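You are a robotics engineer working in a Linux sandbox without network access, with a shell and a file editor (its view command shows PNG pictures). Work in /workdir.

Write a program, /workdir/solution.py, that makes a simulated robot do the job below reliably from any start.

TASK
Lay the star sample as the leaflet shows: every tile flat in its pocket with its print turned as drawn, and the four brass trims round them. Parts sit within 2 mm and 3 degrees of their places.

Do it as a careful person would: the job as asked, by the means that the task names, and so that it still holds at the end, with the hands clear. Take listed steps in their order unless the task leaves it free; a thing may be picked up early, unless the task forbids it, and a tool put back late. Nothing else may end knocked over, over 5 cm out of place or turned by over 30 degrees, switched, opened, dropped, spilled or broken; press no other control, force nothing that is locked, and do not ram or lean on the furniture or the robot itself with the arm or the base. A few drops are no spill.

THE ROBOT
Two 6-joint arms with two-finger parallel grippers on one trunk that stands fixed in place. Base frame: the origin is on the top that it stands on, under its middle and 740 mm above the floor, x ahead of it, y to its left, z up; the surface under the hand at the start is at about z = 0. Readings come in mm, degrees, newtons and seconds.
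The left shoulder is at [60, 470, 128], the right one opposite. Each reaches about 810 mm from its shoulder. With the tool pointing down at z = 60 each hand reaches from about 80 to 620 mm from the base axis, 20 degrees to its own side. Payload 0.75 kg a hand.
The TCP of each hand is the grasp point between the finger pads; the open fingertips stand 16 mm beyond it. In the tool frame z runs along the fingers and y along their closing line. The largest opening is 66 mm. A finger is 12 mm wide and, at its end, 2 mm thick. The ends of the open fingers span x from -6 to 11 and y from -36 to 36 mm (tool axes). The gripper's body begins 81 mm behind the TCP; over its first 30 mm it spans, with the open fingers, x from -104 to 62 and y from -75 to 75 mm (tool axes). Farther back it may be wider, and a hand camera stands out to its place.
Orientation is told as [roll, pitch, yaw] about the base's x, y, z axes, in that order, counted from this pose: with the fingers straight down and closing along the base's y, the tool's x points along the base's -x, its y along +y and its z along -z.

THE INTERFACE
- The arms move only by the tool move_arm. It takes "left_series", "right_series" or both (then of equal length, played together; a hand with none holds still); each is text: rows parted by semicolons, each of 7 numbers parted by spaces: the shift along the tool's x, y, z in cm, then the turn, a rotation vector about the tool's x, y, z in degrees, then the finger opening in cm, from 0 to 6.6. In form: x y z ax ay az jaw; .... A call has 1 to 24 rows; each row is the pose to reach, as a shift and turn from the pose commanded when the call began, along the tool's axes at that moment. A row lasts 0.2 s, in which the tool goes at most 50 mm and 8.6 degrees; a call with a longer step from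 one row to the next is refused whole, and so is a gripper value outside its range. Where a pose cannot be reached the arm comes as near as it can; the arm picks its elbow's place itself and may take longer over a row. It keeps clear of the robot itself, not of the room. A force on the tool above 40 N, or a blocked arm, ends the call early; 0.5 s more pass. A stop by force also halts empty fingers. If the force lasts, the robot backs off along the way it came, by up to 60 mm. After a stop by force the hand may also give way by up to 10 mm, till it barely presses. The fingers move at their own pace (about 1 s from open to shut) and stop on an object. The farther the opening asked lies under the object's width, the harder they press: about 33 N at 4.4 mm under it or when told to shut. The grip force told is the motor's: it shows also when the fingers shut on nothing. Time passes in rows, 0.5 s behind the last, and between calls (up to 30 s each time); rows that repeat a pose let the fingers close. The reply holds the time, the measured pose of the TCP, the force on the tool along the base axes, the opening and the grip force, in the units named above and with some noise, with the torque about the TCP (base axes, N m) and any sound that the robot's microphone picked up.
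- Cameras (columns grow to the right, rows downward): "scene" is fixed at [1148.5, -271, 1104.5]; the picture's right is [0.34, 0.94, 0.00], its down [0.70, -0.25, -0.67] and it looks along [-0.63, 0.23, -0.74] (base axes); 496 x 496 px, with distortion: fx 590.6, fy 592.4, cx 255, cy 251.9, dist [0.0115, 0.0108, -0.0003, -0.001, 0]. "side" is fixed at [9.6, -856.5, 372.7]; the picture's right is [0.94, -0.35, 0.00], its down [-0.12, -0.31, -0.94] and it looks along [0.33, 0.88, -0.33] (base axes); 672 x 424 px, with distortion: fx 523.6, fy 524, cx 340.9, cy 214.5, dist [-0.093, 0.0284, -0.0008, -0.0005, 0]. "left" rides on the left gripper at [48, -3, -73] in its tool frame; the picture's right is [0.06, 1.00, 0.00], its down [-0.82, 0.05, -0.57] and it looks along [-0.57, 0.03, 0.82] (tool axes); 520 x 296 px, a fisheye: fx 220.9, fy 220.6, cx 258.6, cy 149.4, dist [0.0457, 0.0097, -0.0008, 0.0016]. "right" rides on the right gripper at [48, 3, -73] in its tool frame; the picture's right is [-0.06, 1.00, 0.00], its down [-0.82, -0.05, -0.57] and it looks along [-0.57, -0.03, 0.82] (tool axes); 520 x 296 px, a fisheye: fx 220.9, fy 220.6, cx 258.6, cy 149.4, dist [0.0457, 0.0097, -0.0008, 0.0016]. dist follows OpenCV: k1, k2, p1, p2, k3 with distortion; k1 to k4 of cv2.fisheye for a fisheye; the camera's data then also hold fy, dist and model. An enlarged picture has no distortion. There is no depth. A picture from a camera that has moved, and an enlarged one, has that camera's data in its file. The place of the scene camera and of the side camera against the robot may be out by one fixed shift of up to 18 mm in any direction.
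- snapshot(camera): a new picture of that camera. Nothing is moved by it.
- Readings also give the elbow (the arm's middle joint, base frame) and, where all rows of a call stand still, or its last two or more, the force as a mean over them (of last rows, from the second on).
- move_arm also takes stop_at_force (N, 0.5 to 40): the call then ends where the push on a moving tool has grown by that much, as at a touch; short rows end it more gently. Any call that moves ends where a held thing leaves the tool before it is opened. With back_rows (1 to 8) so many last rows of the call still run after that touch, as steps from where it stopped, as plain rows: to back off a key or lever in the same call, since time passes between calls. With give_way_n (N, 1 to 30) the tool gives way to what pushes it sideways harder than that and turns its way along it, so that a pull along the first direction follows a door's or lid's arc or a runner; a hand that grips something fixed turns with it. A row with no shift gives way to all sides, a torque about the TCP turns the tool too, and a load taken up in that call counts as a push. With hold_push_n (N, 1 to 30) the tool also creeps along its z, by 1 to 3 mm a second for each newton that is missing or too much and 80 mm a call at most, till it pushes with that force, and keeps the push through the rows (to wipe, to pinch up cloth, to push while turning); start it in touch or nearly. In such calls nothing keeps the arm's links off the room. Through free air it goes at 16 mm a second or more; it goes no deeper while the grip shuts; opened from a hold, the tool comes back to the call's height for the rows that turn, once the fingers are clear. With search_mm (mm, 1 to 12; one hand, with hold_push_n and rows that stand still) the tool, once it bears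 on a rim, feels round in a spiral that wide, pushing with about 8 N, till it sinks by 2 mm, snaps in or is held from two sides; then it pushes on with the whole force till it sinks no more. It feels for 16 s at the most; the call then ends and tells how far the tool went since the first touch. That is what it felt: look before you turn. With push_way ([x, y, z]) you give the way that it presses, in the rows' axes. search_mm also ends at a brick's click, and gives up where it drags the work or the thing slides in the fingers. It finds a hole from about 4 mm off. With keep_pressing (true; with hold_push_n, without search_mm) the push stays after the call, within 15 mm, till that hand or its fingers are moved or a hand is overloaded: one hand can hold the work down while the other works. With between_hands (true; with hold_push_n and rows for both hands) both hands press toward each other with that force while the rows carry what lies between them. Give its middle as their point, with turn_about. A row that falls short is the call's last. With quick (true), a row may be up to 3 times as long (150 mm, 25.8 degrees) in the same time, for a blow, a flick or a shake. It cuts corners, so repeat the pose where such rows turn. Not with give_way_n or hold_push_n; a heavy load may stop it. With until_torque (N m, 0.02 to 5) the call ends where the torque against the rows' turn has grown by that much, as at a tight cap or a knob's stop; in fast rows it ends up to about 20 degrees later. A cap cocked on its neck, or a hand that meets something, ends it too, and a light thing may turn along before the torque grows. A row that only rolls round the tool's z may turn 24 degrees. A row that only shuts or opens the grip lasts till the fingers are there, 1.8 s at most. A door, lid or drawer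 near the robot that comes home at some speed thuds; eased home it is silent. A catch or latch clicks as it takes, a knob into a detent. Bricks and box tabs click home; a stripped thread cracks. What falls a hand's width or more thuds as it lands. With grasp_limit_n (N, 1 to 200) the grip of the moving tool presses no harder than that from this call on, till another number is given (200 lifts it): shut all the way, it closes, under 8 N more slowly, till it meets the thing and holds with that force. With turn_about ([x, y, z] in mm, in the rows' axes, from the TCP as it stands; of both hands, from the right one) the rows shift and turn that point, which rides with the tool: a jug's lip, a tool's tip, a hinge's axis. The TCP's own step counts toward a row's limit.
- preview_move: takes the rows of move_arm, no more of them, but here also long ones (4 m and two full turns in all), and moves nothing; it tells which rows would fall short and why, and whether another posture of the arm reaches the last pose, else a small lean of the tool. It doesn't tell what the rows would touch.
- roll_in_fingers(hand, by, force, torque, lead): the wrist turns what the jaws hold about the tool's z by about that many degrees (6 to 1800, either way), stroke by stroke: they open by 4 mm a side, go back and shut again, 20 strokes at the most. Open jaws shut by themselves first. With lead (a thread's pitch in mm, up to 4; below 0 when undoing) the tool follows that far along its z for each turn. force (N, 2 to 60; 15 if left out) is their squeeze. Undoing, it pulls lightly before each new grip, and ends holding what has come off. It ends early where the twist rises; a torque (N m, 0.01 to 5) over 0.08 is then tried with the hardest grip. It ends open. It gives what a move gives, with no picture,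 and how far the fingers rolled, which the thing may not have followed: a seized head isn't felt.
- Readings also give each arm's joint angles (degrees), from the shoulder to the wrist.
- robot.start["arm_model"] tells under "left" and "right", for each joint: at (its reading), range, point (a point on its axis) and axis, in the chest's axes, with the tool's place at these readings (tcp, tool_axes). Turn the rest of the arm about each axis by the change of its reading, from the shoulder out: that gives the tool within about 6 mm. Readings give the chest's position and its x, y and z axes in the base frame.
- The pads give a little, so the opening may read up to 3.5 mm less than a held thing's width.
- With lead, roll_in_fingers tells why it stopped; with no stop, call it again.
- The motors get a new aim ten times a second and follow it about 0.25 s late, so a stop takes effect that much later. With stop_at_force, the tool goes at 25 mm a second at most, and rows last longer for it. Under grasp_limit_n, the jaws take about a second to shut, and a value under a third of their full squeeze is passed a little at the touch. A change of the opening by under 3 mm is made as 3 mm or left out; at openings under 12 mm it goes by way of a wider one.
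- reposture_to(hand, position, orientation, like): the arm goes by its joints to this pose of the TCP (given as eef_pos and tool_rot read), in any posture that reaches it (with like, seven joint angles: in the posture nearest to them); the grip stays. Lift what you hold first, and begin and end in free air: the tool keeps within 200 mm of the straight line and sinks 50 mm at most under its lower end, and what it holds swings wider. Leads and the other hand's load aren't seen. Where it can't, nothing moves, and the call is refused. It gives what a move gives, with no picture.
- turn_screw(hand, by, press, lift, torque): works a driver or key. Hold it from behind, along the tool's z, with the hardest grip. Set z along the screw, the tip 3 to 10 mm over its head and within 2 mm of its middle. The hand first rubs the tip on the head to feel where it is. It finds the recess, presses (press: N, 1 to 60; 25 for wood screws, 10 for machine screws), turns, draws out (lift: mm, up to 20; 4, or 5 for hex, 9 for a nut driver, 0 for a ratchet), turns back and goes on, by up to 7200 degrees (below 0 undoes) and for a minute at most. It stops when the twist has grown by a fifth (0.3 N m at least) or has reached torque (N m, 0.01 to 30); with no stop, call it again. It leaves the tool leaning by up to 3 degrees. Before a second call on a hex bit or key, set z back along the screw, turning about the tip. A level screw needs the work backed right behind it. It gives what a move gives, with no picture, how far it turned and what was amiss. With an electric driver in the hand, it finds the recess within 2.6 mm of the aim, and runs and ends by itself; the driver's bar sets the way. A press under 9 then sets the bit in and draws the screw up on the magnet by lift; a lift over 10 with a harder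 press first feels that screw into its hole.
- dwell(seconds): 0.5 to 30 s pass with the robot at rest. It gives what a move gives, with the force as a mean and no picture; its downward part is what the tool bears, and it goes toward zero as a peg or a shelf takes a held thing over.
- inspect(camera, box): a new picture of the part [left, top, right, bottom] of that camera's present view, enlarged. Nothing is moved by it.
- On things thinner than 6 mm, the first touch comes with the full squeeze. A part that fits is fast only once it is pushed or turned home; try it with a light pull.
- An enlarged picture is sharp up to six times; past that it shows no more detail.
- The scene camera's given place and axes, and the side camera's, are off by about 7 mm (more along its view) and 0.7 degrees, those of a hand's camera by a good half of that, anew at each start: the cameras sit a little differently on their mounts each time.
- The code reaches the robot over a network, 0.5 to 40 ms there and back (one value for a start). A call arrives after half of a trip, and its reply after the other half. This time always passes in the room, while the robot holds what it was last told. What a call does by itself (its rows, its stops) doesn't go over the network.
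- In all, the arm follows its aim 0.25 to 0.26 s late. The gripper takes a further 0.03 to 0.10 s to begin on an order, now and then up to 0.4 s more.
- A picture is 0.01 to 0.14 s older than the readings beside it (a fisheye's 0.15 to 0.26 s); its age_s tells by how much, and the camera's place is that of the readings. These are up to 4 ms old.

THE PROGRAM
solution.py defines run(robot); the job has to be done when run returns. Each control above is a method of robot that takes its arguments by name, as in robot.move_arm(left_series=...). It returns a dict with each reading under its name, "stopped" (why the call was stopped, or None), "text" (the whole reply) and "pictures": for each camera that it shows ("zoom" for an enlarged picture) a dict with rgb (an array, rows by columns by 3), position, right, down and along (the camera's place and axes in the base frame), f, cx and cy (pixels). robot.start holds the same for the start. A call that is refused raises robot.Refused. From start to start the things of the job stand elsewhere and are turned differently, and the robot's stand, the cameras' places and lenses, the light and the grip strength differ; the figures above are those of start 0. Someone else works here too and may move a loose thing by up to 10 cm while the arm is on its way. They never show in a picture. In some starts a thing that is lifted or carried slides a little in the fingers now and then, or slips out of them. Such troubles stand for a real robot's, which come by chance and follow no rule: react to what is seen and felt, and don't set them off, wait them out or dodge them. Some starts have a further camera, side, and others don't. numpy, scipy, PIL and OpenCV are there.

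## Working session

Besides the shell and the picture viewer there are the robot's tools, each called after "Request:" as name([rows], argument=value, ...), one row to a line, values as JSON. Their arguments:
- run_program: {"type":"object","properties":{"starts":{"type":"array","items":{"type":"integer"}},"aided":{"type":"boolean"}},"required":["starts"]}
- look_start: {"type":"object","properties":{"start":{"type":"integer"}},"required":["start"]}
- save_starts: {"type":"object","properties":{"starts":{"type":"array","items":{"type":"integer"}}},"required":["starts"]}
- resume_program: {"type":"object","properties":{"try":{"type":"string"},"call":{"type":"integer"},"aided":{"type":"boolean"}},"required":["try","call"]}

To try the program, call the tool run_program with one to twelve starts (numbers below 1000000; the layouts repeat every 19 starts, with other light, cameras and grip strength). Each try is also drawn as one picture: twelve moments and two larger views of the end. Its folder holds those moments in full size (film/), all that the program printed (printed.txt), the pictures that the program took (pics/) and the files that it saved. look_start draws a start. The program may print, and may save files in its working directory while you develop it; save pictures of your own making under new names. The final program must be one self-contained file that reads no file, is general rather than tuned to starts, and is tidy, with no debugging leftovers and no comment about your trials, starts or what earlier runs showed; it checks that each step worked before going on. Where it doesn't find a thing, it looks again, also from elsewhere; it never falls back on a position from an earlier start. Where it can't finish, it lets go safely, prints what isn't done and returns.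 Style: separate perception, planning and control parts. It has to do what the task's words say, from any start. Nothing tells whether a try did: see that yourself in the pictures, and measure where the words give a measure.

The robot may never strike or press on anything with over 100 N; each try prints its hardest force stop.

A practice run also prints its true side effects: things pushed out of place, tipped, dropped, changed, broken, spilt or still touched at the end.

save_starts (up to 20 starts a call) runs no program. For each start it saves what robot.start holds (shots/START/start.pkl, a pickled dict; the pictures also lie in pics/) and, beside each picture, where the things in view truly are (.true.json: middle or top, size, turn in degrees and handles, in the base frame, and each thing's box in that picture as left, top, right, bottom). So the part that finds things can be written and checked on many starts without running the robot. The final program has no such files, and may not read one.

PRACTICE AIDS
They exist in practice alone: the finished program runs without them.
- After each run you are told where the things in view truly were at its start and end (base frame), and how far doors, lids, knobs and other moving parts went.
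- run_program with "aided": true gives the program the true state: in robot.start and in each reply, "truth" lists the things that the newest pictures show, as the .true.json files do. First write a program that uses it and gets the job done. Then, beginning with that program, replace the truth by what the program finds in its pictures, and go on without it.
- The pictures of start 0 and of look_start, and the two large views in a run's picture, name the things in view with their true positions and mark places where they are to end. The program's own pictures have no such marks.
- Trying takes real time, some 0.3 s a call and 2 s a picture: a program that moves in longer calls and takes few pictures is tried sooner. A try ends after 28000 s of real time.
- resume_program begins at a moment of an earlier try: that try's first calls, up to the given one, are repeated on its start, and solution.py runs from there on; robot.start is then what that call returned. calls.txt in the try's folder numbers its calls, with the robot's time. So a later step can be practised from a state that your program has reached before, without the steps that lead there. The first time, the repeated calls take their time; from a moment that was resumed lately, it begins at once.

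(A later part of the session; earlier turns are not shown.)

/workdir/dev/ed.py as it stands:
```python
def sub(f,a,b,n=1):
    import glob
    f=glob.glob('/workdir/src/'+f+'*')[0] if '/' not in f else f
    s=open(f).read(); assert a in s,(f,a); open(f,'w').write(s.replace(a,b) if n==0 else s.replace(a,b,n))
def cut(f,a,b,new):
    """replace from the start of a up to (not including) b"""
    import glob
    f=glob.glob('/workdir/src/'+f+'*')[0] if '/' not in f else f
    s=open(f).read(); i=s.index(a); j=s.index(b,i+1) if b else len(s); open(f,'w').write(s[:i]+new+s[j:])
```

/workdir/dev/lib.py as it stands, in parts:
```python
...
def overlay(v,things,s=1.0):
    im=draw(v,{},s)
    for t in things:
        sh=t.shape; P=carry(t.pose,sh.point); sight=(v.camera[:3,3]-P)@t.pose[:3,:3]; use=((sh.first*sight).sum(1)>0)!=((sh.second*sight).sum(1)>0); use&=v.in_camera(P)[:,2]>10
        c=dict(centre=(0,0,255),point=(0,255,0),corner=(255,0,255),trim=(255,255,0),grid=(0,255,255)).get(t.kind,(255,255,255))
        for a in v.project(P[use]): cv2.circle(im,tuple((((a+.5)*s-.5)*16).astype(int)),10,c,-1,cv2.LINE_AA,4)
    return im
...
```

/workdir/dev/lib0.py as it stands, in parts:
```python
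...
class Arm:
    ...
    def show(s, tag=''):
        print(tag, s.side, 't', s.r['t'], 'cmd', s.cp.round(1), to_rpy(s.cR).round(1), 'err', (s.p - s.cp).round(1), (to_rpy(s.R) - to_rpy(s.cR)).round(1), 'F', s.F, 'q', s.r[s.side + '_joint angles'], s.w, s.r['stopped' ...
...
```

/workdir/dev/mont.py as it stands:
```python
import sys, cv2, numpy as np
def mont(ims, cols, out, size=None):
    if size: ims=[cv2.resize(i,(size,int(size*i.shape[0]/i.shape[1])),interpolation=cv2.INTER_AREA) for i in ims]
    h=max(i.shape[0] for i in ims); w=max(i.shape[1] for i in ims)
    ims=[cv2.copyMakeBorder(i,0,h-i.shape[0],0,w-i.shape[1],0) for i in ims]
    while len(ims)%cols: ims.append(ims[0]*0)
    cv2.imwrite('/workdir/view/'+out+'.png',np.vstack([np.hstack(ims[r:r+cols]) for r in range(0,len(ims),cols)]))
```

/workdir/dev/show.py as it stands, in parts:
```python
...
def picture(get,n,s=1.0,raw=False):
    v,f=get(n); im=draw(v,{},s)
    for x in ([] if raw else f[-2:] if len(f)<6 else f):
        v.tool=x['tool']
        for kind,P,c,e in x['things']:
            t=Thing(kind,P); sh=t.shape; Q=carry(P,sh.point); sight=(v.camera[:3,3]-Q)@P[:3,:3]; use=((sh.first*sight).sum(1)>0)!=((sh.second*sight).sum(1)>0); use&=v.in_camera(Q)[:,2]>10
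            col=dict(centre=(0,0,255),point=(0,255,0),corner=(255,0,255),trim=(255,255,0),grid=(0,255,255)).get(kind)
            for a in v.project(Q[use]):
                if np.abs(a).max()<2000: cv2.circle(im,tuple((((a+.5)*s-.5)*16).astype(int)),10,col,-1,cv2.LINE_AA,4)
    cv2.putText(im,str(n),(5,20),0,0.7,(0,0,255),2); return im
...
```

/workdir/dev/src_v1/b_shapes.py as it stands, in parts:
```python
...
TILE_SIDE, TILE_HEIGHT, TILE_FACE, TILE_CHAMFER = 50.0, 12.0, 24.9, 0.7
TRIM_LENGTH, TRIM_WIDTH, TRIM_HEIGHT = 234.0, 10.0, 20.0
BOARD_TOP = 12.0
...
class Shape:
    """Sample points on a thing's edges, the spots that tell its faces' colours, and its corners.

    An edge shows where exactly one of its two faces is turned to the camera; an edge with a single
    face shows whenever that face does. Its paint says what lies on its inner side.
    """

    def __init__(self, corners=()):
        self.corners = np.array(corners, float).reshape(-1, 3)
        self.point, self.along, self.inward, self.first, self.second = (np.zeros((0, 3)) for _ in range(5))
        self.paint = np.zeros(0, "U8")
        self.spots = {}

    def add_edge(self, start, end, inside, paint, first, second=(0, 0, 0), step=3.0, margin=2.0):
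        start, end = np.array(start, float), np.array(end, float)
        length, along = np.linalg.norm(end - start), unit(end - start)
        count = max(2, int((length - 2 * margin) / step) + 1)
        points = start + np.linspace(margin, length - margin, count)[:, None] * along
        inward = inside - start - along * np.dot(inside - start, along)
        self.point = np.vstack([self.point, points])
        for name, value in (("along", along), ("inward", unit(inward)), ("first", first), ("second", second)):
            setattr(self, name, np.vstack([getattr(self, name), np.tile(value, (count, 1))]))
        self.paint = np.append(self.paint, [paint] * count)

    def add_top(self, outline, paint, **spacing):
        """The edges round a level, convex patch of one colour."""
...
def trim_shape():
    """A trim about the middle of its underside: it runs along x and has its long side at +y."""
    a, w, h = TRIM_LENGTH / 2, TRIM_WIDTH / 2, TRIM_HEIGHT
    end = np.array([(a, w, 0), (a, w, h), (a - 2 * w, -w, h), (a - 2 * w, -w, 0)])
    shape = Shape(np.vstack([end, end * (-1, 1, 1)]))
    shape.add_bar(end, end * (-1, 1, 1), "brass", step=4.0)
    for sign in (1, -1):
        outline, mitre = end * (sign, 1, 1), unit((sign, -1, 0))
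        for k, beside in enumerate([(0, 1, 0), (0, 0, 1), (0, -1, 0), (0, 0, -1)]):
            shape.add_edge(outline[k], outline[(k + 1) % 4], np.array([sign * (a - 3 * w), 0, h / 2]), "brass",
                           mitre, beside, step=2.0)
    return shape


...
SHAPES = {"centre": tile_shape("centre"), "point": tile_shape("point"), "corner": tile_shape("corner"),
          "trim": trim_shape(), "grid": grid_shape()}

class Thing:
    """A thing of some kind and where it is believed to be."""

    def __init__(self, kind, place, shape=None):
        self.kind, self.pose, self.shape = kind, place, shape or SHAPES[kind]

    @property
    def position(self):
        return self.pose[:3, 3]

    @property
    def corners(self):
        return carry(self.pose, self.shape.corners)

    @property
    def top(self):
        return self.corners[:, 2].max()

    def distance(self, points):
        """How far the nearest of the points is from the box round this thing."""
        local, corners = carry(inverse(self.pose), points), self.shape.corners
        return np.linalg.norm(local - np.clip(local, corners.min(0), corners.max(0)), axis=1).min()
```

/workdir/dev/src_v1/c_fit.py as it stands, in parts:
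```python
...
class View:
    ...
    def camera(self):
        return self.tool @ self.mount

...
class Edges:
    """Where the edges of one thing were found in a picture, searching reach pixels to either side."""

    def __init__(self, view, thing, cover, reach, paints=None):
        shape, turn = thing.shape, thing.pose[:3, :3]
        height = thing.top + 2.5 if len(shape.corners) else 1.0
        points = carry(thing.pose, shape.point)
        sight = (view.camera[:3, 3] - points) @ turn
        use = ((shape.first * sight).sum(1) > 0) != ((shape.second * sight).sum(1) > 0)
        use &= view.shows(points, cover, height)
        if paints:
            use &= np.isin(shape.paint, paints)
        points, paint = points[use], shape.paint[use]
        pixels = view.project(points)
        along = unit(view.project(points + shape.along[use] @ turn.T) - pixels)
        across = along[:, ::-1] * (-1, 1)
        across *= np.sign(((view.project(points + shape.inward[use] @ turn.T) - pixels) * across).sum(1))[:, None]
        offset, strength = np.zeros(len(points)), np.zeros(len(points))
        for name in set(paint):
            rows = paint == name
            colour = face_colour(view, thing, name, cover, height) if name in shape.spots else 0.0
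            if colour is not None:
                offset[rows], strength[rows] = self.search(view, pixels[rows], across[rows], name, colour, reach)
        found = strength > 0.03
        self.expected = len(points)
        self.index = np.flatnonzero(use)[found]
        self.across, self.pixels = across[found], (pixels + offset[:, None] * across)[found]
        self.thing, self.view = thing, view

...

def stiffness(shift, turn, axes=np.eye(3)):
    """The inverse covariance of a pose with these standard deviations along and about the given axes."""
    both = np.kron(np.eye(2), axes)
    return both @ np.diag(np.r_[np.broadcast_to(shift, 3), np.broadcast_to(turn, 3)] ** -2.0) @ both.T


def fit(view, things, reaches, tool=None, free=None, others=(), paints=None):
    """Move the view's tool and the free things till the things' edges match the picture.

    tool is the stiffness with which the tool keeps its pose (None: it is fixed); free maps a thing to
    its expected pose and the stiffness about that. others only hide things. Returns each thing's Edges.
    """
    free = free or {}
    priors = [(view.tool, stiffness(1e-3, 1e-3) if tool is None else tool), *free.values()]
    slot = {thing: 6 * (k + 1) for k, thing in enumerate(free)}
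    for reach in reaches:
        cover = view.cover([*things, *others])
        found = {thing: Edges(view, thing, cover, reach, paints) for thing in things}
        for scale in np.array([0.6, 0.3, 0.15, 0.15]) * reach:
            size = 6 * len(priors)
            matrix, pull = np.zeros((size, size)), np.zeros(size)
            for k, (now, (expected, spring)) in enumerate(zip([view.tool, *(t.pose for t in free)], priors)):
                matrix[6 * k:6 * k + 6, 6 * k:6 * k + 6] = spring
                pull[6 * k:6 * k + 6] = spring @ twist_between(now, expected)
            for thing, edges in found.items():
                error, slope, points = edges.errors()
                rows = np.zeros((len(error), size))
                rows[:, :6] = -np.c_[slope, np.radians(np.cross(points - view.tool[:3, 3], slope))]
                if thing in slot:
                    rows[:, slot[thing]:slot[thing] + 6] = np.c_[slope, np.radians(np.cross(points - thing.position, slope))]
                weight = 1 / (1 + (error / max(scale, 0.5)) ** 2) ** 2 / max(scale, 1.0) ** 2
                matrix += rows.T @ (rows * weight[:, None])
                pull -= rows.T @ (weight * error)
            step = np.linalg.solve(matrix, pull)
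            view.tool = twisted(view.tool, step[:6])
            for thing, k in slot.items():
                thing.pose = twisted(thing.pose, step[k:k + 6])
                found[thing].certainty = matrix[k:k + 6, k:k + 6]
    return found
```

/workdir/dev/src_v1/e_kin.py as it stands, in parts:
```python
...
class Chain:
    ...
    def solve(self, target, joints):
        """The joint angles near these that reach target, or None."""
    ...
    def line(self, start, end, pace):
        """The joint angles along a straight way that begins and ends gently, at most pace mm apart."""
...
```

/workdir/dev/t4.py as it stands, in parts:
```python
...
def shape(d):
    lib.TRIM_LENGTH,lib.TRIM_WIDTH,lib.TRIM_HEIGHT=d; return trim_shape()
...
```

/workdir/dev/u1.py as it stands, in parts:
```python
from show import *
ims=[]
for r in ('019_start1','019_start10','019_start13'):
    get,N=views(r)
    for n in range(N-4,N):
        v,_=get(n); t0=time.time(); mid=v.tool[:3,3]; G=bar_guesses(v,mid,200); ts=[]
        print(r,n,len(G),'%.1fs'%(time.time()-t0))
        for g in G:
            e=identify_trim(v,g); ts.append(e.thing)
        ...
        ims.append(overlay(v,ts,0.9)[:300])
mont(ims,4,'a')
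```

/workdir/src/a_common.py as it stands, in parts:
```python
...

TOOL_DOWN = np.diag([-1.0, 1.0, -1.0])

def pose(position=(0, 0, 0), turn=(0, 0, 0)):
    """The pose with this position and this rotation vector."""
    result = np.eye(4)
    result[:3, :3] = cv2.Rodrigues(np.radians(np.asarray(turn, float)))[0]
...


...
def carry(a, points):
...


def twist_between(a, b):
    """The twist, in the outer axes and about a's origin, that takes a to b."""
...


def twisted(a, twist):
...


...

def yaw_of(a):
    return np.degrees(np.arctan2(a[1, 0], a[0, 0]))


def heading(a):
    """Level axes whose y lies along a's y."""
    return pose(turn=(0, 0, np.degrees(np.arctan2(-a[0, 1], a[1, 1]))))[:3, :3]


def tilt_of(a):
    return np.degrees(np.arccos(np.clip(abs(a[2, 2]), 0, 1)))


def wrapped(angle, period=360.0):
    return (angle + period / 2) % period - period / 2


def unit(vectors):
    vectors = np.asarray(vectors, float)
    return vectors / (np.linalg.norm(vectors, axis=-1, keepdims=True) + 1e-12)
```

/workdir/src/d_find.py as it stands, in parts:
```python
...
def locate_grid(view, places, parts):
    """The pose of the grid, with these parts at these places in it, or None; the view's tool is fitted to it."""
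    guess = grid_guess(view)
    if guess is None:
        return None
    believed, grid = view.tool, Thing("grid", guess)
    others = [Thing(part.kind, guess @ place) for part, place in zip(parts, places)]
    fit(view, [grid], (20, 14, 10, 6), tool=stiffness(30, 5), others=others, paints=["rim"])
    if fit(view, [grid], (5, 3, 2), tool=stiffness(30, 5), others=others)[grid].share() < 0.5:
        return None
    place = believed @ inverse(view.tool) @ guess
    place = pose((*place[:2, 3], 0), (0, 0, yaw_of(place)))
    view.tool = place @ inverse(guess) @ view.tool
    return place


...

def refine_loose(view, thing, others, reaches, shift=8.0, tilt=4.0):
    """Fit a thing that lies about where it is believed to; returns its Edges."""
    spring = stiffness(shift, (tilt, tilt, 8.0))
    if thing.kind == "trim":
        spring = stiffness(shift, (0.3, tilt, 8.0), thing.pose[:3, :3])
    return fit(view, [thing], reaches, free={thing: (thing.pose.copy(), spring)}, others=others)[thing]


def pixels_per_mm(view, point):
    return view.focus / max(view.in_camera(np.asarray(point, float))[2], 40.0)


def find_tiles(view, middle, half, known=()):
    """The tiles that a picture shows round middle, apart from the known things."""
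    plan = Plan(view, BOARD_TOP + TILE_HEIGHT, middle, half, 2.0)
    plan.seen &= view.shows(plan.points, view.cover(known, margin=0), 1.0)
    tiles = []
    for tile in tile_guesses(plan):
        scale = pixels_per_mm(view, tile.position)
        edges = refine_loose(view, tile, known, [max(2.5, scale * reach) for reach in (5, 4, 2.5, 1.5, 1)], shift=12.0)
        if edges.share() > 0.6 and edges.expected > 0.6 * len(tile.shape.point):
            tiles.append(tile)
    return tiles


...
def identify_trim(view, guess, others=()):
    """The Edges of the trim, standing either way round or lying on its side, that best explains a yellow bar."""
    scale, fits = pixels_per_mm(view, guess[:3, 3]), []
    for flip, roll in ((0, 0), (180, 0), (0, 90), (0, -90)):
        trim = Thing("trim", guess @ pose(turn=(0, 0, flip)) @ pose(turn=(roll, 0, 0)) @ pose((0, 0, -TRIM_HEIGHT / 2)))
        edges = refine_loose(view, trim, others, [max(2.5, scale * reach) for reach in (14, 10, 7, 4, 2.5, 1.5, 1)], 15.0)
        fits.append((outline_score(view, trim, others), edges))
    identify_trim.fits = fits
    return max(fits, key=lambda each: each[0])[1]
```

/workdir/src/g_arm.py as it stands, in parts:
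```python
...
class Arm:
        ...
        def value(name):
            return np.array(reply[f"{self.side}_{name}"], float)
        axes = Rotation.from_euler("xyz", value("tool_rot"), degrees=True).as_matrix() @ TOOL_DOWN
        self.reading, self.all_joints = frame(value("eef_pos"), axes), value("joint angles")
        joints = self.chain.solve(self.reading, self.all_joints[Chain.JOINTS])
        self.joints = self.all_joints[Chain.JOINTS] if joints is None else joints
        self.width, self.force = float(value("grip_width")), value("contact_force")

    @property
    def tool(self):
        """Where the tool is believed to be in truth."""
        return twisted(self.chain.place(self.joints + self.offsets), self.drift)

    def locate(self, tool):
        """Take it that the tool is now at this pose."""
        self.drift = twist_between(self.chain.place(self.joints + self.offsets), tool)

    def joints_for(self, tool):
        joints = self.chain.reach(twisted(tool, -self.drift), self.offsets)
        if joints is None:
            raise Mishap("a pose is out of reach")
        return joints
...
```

```bash
cd /workdir/dev
python3 - <<'E'
from ed import *
sub('b_','234.0, 10.0, 20.0','238.0, 12.0, 18.0')
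sub('b_','''        self.paint = np.zeros(0, "U8")
''','''        self.paint, self.edge = np.zeros(0, "U8"), np.zeros(0, int)
''')
sub('b_','''        self.paint = np.append(self.paint, [paint] * count)
''','''        self.paint = np.append(self.paint, [paint] * count)
        self.edge = np.append(self.edge, [len(self.edge)] * count)
''')
sub('c_','''        self.index = np.flatnonzero(use)[found]
''','''        self.index = np.flatnonzero(use)[found]
        self.weight = 2 / np.maximum(np.bincount(shape.edge[use], minlength=1)[shape.edge[self.index]], 4)
''')
sub('c_','weight = 1 / (1 + (error','weight = edges.weight / (1 + (error')
sub('c_','''    """Where the edges of one thing were found in a picture, searching reach pixels to either side."""''','''    """Where the edges of one thing were found in a picture, searching reach pixels to either side.

    The points of one edge err alike, so together they weigh only as much as two.
    """''')
E
python3 u1.py
```

```text
019_start1 242 2 0.5s
    [335.01 370.8 ] 0 |  7732/0.97/2/z29.9  3665/0.49/2/z25.6  1594/0.42/2/z24.3  4787/0.42/2/z33.0 | [336.68 369.42  11.89] yaw 0.6 pitch 0.2
    [377.01 421.8 ] -9 |  4545/0.41/1/z39.4  5160/0.99/2/z29.4  4529/0.42/2/z21.2  4048/0.45/2/z31.6 | [374.68 423.53  11.41] yaw 172.4 pitch -0.2
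019_start1 243 2 0.5s
    [373.24 424.98] -7 |  6934/0.75/1/z25.4  7035/0.41/2/z27.6  4446/0.23/2/z22.8  4894/0.48/2/z27.7 | [373.76 425.3    9.65] yaw 173.0 pitch -0.2
    [337.24 370.98] 0 | 10912/0.79/2/z29.4 10517/0.65/2/z31.2  6761/0.40/0/z22.7  6702/0.17/2/z26.1 | [336.74 369.45  11.41] yaw 0.7 pitch 0.2
019_start1 244 1 0.3s
    [ 342.42 -327.36] 0 |  5225/0.42/2/z39.7  6862/0.18/2/z25.8  3399/0.46/2/z21.1  3092/0.46/2/z25.7 | [ 341.06 -325.44    7.8 ] yaw -179.5 pitch 0.0
019_start1 245 2 0.4s
    [ 384.52 -428.97] -4 | 10657/0.35/0/z31.1 10601/0.22/0/z31.3 12700/0.40/1/z25.7 12873/0.55/2/z21.8 | [ 377.13 -436.85   15.78] yaw -4.3 pitch 1.5
    [ 339.52 -332.97] 0 |  4892/0.36/1/z37.8  5700/0.98/2/z28.4  4790/0.12/2/z24.3  3830/0.35/1/z32.5 | [ 340.96 -328.34   10.45] yaw -179.6 pitch -0.0
019_start10 250 2 0.4s
    [319.51 348.83] 0 |  3611/0.40/0/z41.0  5821/0.14/2/z23.9  2694/0.44/2/z20.1  4269/0.47/2/z26.5 | [318.72 352.08   5.93] yaw -179.8 pitch -0.2
    [286.51 414.83] -9 |  4543/0.90/1/z24.5  4406/0.92/1/z24.2  3919/0.47/1/z25.8  3934/0.48/1/z25.9 | [289.69 413.06   6.49] yaw -8.5 pitch -0.3
019_start10 251 2 0.5s
    [288.12 411.84] -9 |  7219/0.66/2/z29.2  5933/0.45/1/z29.3  3245/0.44/2/z25.7  3955/0.45/2/z28.7 | [290.74 410.85  11.19] yaw -8.9 pitch 0.1
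    [294.12 348.84] 2 |  8398/1.00/0/z32.1  8057/1.00/1/z32.9  8217/0.98/1/z28.0  8065/1.00/0/z27.5 | [300.09 346.75  14.12] yaw 0.3 pitch 0.3
019_start10 252 1 0.3s
    [ 350.71 -325.45] 2 |  3817/0.39/0/z41.8  5851/0.14/2/z25.2  2615/0.43/2/z22.4  3631/0.47/2/z26.9 | [ 349.15 -324.1     7.18] yaw -177.9 pitch 0.1
019_start10 253 2 0.5s
    [ 419.73 -419.88] 6 |  8457/0.45/0/z30.4  8421/0.47/0/z30.7 11395/0.78/1/z20.9 11331/0.96/1/z15.1 | [ 419.26 -410.82   14.91] yaw 6.0 pitch -0.8
    [ 347.73 -323.88] 4 |  4662/0.93/1/z27.0  4996/0.99/2/z28.7  4395/0.48/1/z24.6  4247/0.58/1/z26.5 | [ 349.46 -327.04   10.72] yaw -178.1 pitch -0.0
019_start13 231 1 0.3s
    [386.18 422.04] -13 |  4662/0.25/2/z31.7  4695/0.18/1/z36.3  2860/0.16/1/z28.9  4552/0.17/1/z30.4 | [389.08 422.73  18.29] yaw 167.5 pitch -0.4
019_start13 232 2 0.5s
    [336.65 448.88] 0 |  7188/0.18/2/z33.5  6106/0.43/0/z29.4  3479/0.44/2/z21.6  4674/0.43/2/z31.5 | [337.06 448.14  15.46] yaw -0.0 pitch -0.0
    [456.65 406.88] -7 |  7100/0.94/1/z26.7  6827/0.86/0/z26.3  3881/0.36/0/z27.0  3833/0.34/1/z26.9 | [450.97 406.94   8.74] yaw -7.8 pitch 0.1
019_start13 233 2 0.5s
    [ 316.38 -281.34] 2 |  8172/0.47/2/z29.8  6076/0.36/1/z31.7  4421/0.19/2/z22.6  3900/0.42/2/z32.0 | [ 319.68 -283.23   11.81] yaw 2.4 pitch 0.3
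    [ 295.38 -332.34] 7 |  6752/0.46/0/z28.2  6635/0.67/1/z31.1  4201/0.63/1/z26.9  2162/0.32/1/z27.2 | [ 295.44 -332.72   10.25] yaw 8.1 pitch -0.0
019_start13 234 2 0.5s
    [ 293.29 -332.54] 7 |  3617/0.44/1/z32.6  7946/0.92/2/z28.8  1829/0.45/1/z28.2  4658/0.49/2/z27.4 | [ 299.07 -332.45   10.82] yaw -172.4 pitch 0.0
    [ 326.29 -284.54] 3 |  6434/0.95/1/z29.0  6220/0.87/1/z25.4  5252/0.53/1/z28.9  5224/0.29/1/z27.4 | [ 319.87 -284.31   11.  ] yaw 2.4 pitch -0.5
```

View /workdir/view/a.png

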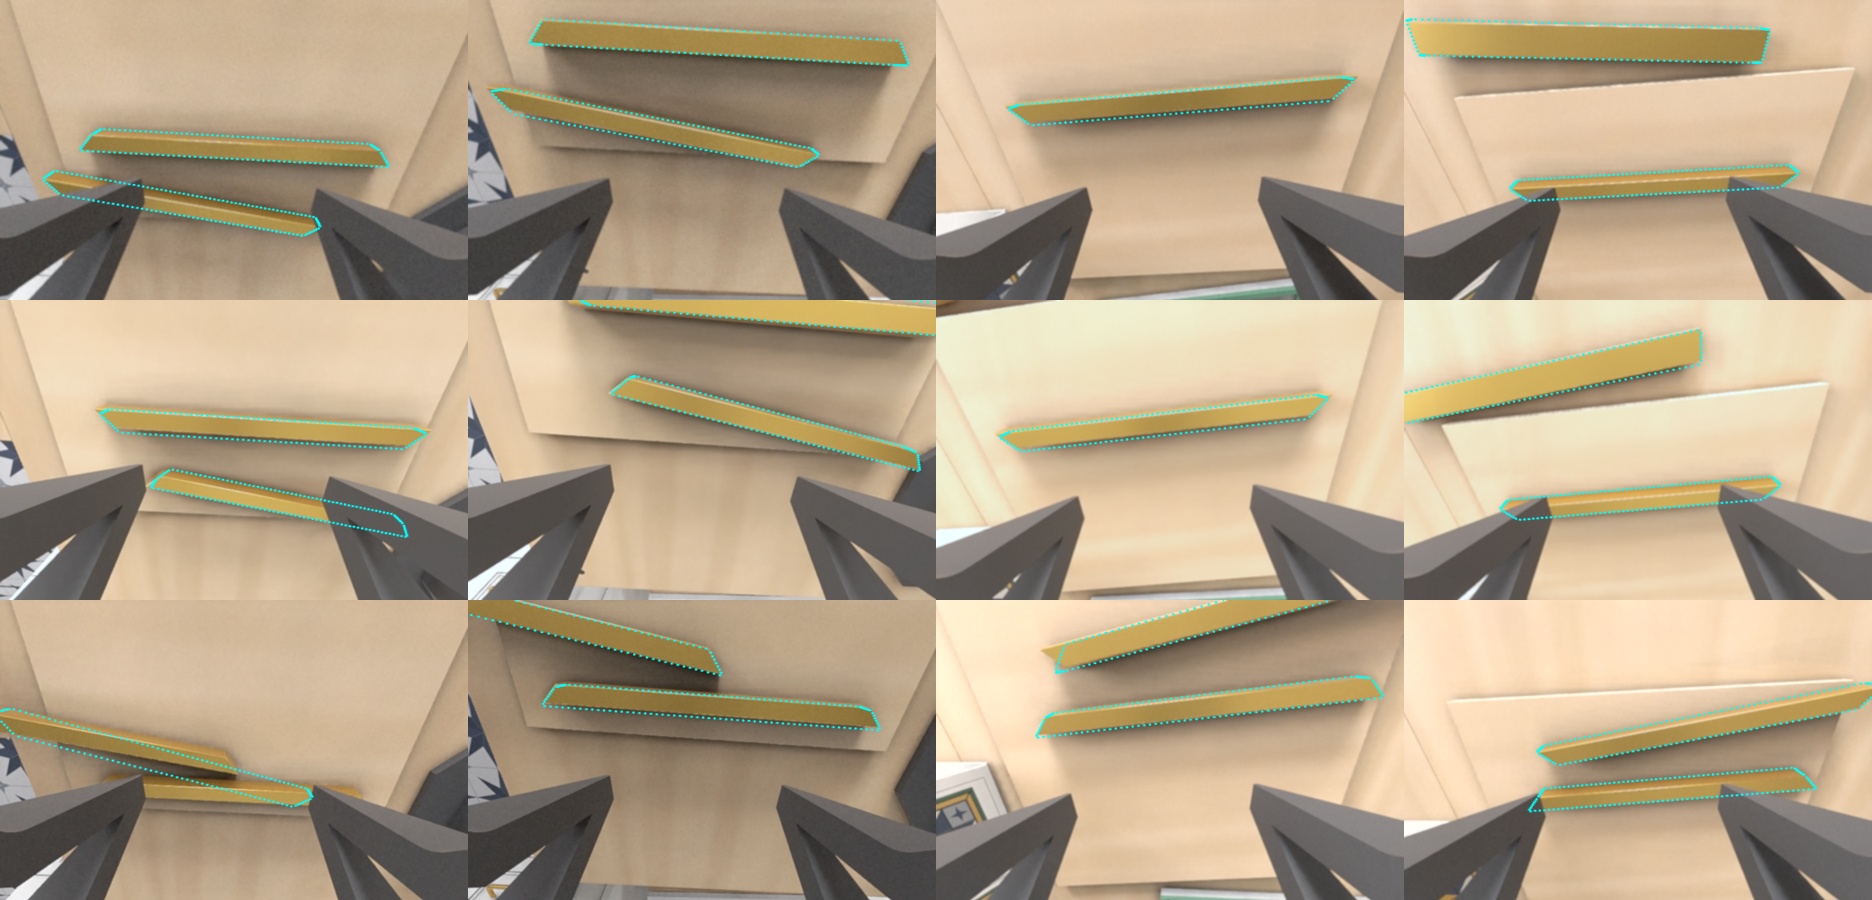

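```bash
cd /workdir/dev && python3 - <<'E'
from ed import *
# ---- geometry
cut('a_','def heading(a):','def tilt_of','''def heading(a):
    """The axes whose y is a's y and whose z points up as far as it can."""
    x = unit(np.cross(a[:3, 1], (0, 0, 1)))
    return np.transpose([x, a[:3, 1], np.cross(x, a[:3, 1])])


def aligned(a, direction):
    """The pose a, turned by the least angle that lays one of its axes along the direction."""
    along = direction @ a[:3, :3]
    axis = a[:3, np.abs(along).argmax()] * np.sign(along[np.abs(along).argmax()])
    turn = np.cross(axis, direction)
    return twisted(a, np.r_[0, 0, 0, unit(turn) * np.degrees(np.arcsin(np.linalg.norm(turn)))])


def spread_of(shift, turn, axes=np.eye(3)):
    """The covariance of a pose with these standard deviations along and about the given axes."""
    both = np.kron(np.eye(2), axes)
    return both @ np.diag(np.r_[np.broadcast_to(shift, 3), np.broadcast_to(turn, 3)] ** 2.0) @ both.T


''')
sub('a_','''def yaw_of(a):''','''def backed(tool, distance):
    """The tool drawn back from what it grips, at right angles to its closing line."""
    return pose(heading(tool)[:, 2] * distance) @ tool


def yaw_of(a):''')
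sub('a_','''    return np.degrees(np.arccos(np.clip(abs(a[2, 2]), 0, 1)))''','''    """The angle between the vertical and the nearest of a's axes."""
    return np.degrees(np.arccos(min(np.abs(a[2, :3]).max(), 1)))''')
sub('a_','TOOL_DOWN = np.diag([-1.0, 1.0, -1.0])','TOOL_DOWN, UP = np.diag([-1.0, 1.0, -1.0]), np.array([0.0, 0.0, 1.0])')
sub('a_','np.cross(a[:3, 1], (0, 0, 1))','np.cross(a[:3, 1], UP)')
# ---- shapes
sub('b_','''    face shows whenever that face does. Its paint says what lies on its inner side.
    """

    def __init__(self, corners=()):
        self.corners = np.array(corners, float).reshape(-1, 3)
''','''    face shows whenever that face does. Its paint says what lies on its inner side. A shiny face that is
    seen at a sine under grazing only mirrors what lies round it, and counts as hidden.
    """

    def __init__(self, corners=(), grazing=0.0):
        self.corners, self.grazing = np.array(corners, float).reshape(-1, 3), grazing
''')
sub('b_','shape = Shape(np.vstack([end, end * (-1, 1, 1)]))','shape = Shape(np.vstack([end, end * (-1, 1, 1)]), grazing=0.2)')
cut('b_','class Thing:','    @property','''class Thing:
    """A thing of some kind, where it is believed to be, and the covariance (spread) of that pose."""

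    def __init__(self, kind, place, shape=None):
        self.kind, self.pose, self.shape = kind, place, shape or SHAPES[kind]
        self.spread = spread_of(6.0, 6.0)

    def carried(self, a):
        """A copy of this thing, moved by a."""
        other, both = copy.copy(self), np.kron(np.eye(2), a[:3, :3])
        other.pose, other.spread = a @ self.pose, both @ self.spread @ both.T
        return other

    def surprise(self, place, spread):
        """By how many standard deviations a measured pose is off."""
        gap = twist_between(self.pose, place)
        return np.sqrt(gap @ np.linalg.solve(self.spread + spread, gap))

    def learn(self, place, spread):
        """Merge in a measured pose; returns whether it agreed with the belief, which else gives way."""
        agrees = self.surprise(place, spread) < 5.5
        if not agrees:
            self.spread = self.spread + spread_of(3.0, 3.0)
        gain = self.spread @ np.linalg.inv(self.spread + spread)
        self.pose, self.spread = twisted(self.pose, gain @ twist_between(self.pose, place)), self.spread - gain @ self.spread
        return agrees

''')
sub('b_','''    @property
    def top(self):''','''    @property
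    def middle(self):
        return carry(self.pose, (self.shape.corners.min(0) + self.shape.corners.max(0)) / 2)

    @property
    def top(self):''')
# ---- fit
sub('c_','''        sight = (view.camera[:3, 3] - points) @ turn
        use = ((shape.first * sight).sum(1) > 0) != ((shape.second * sight).sum(1) > 0)''','''        sight = unit(view.camera[:3, 3] - points) @ turn
        use = ((shape.first * sight).sum(1) > shape.grazing) != ((shape.second * sight).sum(1) > shape.grazing)''')
cut('c_','def stiffness(','def fit(','')
cut('c_','def fit(','    slot = {','''def fit(view, things, reaches, tool=None, free=None, others=(), paints=None):
    """Move the view's tool and the free things till the things' edges match the picture.

    tool is the spread within which the tool may move (None: it is fixed), and free maps a thing to such
    a spread. others only hide things. Returns each thing's Edges, with the spread that is left to it.
    """
    free = free or {}
    priors = [(view.tool, spread_of(1e-3, 1e-3) if tool is None else tool), *((t.pose, free[t]) for t in free)]
    priors = [(expected, np.linalg.inv(spread)) for expected, spread in priors]
''')
sub('c_','found[thing].certainty = matrix[k:k + 6, k:k + 6]','found[thing].spread = np.linalg.inv(matrix[k:k + 6, k:k + 6])')
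for f in ('d_','h_'): sub(f,'stiffness(','spread_of(',0)
sub('d_','free={fingers: (np.eye(4), spread_of(5.0, 0.3))}','free={fingers: spread_of(5.0, 0.3)}')
cut('d_','def refine_loose(','def pixels_per_mm','''def refine_loose(view, thing, others, reaches, shift, turn):
    """Fit a thing that lies about where it is believed to; returns its Edges. A trim's roll does not show."""
    spread = spread_of(shift, (0.3 if thing.kind == "trim" else turn, turn, turn), thing.pose[:3, :3])
    return fit(view, [thing], reaches, free={thing: spread}, others=others)[thing]


''')
sub('d_','for reach in (5, 4, 2.5, 1.5, 1)], shift=12.0)','for reach in (5, 4, 2.5, 1.5, 1)], 12.0, 6.0)')
sub('d_','for reach in (14, 10, 7, 4, 2.5, 1.5, 1)], 15.0)','for reach in (14, 10, 7, 4, 2.5, 1.5, 1)], 15.0, 3.0)')
sub('show.py'.replace('show.py','/workdir/dev/show.py'),"sight=(v.camera[:3,3]-Q)@P[:3,:3]; use=((sh.first*sight).sum(1)>0)!=((sh.second*sight).sum(1)>0)","sight=unit(v.camera[:3,3]-Q)@P[:3,:3]; use=((sh.first*sight).sum(1)>sh.grazing)!=((sh.second*sight).sum(1)>sh.grazing)")
sub('/workdir/dev/lib.py',"sight=(v.camera[:3,3]-P)@t.pose[:3,:3]; use=((sh.first*sight).sum(1)>0)!=((sh.second*sight).sum(1)>0)","sight=unit(v.camera[:3,3]-P)@t.pose[:3,:3]; use=((sh.first*sight).sum(1)>sh.grazing)!=((sh.second*sight).sum(1)>sh.grazing)")
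E
python3 u1.py | cut -c1-190; head -5 ../runs/019_start1/calls.txt; tail -3 ../runs/019_start1/calls.txt | cut -c1-200; tail -6 ../runs/019_start1/printed.txt
```

```text
019_start1 242 2 0.5s
    [335.01 370.8 ] 0 |  7732/0.97/2/z29.9  3530/0.49/2/z25.5  1760/0.42/2/z24.3  4858/0.44/2/z32.1 | [336.62 369.41  11.88] yaw 0.5 pitch 0.2
    [377.01 421.8 ] -9 |  4354/0.43/1/z38.3  5157/0.99/2/z29.1  4665/0.44/2/z20.3  4062/0.46/1/z31.4 | [374.48 423.79  11.14] yaw 172.1 pitch -0.6
019_start1 243 2 0.5s
    [373.24 424.98] -7 |  7135/0.68/0/z28.2  7707/0.87/2/z29.5  5421/0.43/0/z22.4  5071/0.45/2/z27.8 | [374.09 423.82  11.47] yaw 172.8 pitch -0.0
    [337.24 370.98] 0 | 11144/0.83/2/z29.8 10376/0.76/0/z28.9  6533/0.40/0/z24.7  6702/0.17/2/z26.0 | [337.02 369.75  11.79] yaw 0.7 pitch -0.1
019_start1 244 1 0.3s
    [ 342.42 -327.36] 0 |  6624/0.77/0/z27.8  7251/0.91/2/z27.7  3359/0.43/0/z21.6  3409/0.20/2/z28.5 | [ 341.07 -326.78    9.73] yaw -179.5 pitch -0.0
019_start1 245 2 0.4s
    [ 384.52 -428.97] -4 | 10657/0.39/0/z31.0 10353/0.40/0/z31.4 12388/0.40/1/z25.5 12533/0.47/2/z25.8 | [ 380.06 -436.97   19.84] yaw -4.6 pitch 0.0
    [ 339.52 -332.97] 0 |  5018/0.38/1/z37.1  5700/0.98/2/z28.5  4787/0.12/2/z24.6  3822/0.33/0/z32.2 | [ 340.86 -328.35   10.46] yaw -179.6 pitch -0.1
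019_start10 250 2 0.4s
    [319.51 348.83] 0 |  7142/0.44/0/z30.9  7719/0.77/2/z27.4  4343/0.43/0/z21.6  3923/0.44/1/z30.3 | [319.56 349.29   9.42] yaw -179.9 pitch -0.0
    [286.51 414.83] -9 |  4580/0.94/1/z24.7  4406/0.92/1/z24.0  3919/0.47/1/z25.8  3869/0.48/1/z26.0 | [294.49 412.23   6.71] yaw -8.6 pitch -0.1
019_start10 251 2 0.4s
    [288.12 411.84] -9 |  7089/0.78/2/z28.6  6386/0.67/0/z32.2  4885/0.28/0/z22.2  4568/0.25/1/z29.2 | [291.12 410.54  10.65] yaw -8.6 pitch 0.1
    [294.12 348.84] 2 |  8390/1.00/0/z27.9  8237/1.00/0/z28.0  8528/1.00/0/z27.4  8537/0.95/1/z29.6 | [301.84 336.19  23.57] yaw 0.2 pitch 0.3
019_start10 252 1 0.3s
    [ 350.71 -325.45] 2 |  6710/0.49/0/z28.0  7191/0.62/2/z28.0  3698/0.46/0/z21.5  3492/0.43/2/z31.8 | [ 349.17 -326.25    9.96] yaw -178.0 pitch -0.0
019_start10 253 2 0.4s
    [ 419.73 -419.88] 6 |  8446/0.45/0/z30.7  8387/0.47/0/z30.7 11416/0.77/1/z21.1 11241/1.00/1/z14.1 | [ 419.09 -410.83   15.07] yaw 6.0 pitch -0.1
    [ 347.73 -323.88] 4 |  4512/0.78/1/z29.6  4992/0.99/2/z29.3  4144/0.40/1/z25.0  3795/0.34/1/z26.5 | [ 350.41 -327.14   11.32] yaw -177.7 pitch 0.7
019_start13 231 1 0.3s
    [386.18 422.04] -13 |  5045/0.20/1/z32.2  4640/0.17/1/z34.4  4917/0.16/1/z30.4  4916/0.18/1/z27.3 | [382.42 423.08  14.2 ] yaw -13.0 pitch 0.1
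019_start13 232 2 0.4s
    [336.65 448.88] 0 |  8289/0.78/2/z30.6  7804/0.82/0/z28.1  4443/0.45/1/z24.3  4508/0.41/2/z31.6 | [336.59 446.92  12.59] yaw -0.2 pitch 0.0
    [456.65 406.88] -7 |  7088/0.94/1/z26.6  6827/0.86/0/z26.0  3881/0.36/0/z27.0  3861/0.34/1/z27.0 | [450.98 406.95   8.57] yaw -7.7 pitch 0.1
019_start13 233 2 0.4s
    [ 316.38 -281.34] 2 |  8113/0.66/2/z28.5  7195/0.56/0/z33.2  4702/0.30/0/z21.3  4776/0.18/1/z30.0 | [ 319.19 -283.79   10.51] yaw 2.1 pitch 0.1
    [ 295.38 -332.34] 7 |  6842/0.88/0/z23.4  7153/1.00/1/z25.2  2514/0.33/0/z26.2  2080/0.31/1/z27.7 | [ 300.3  -331.82    7.23] yaw -172.3 pitch 0.1
019_start13 234 2 0.4s
    [ 293.29 -332.54] 7 |  7665/0.82/0/z26.5  8063/0.93/2/z28.3  3530/0.13/1/z27.8  5308/0.21/1/z30.4 | [ 299.36 -331.98   10.28] yaw -172.6 pitch 0.0
    [ 326.29 -284.54] 3 |  6430/0.92/1/z29.3  6232/0.88/1/z24.4  5420/0.53/1/z27.8  4644/0.38/0/z28.1 | [ 320.14 -284.32   11.28] yaw 2.5 pitch -0.5
1 1.0 s reposture_to
2 1.8 s reposture_to
3 5.1 s move_arm
4 7.6 s move_arm
5 12.0 s move_arm
571 725.4 s move_arm
572 725.4 s inspect
573 729.8 s move_arm
[560 p241 t699]    seated 0.98 [ 0.07 -0.52  0.22  1.12  0.33 -0.46] grid 0.88 [ 0.22  0.   -0.5   0.04]
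[565 p242 t712] trimview left
[567 p243 t714] trimview left
[570 p244 t723] trimview right
[572 p245 t725] trimview right
cpu 20 s, sim 730 s, calls 574, pictures 246
```

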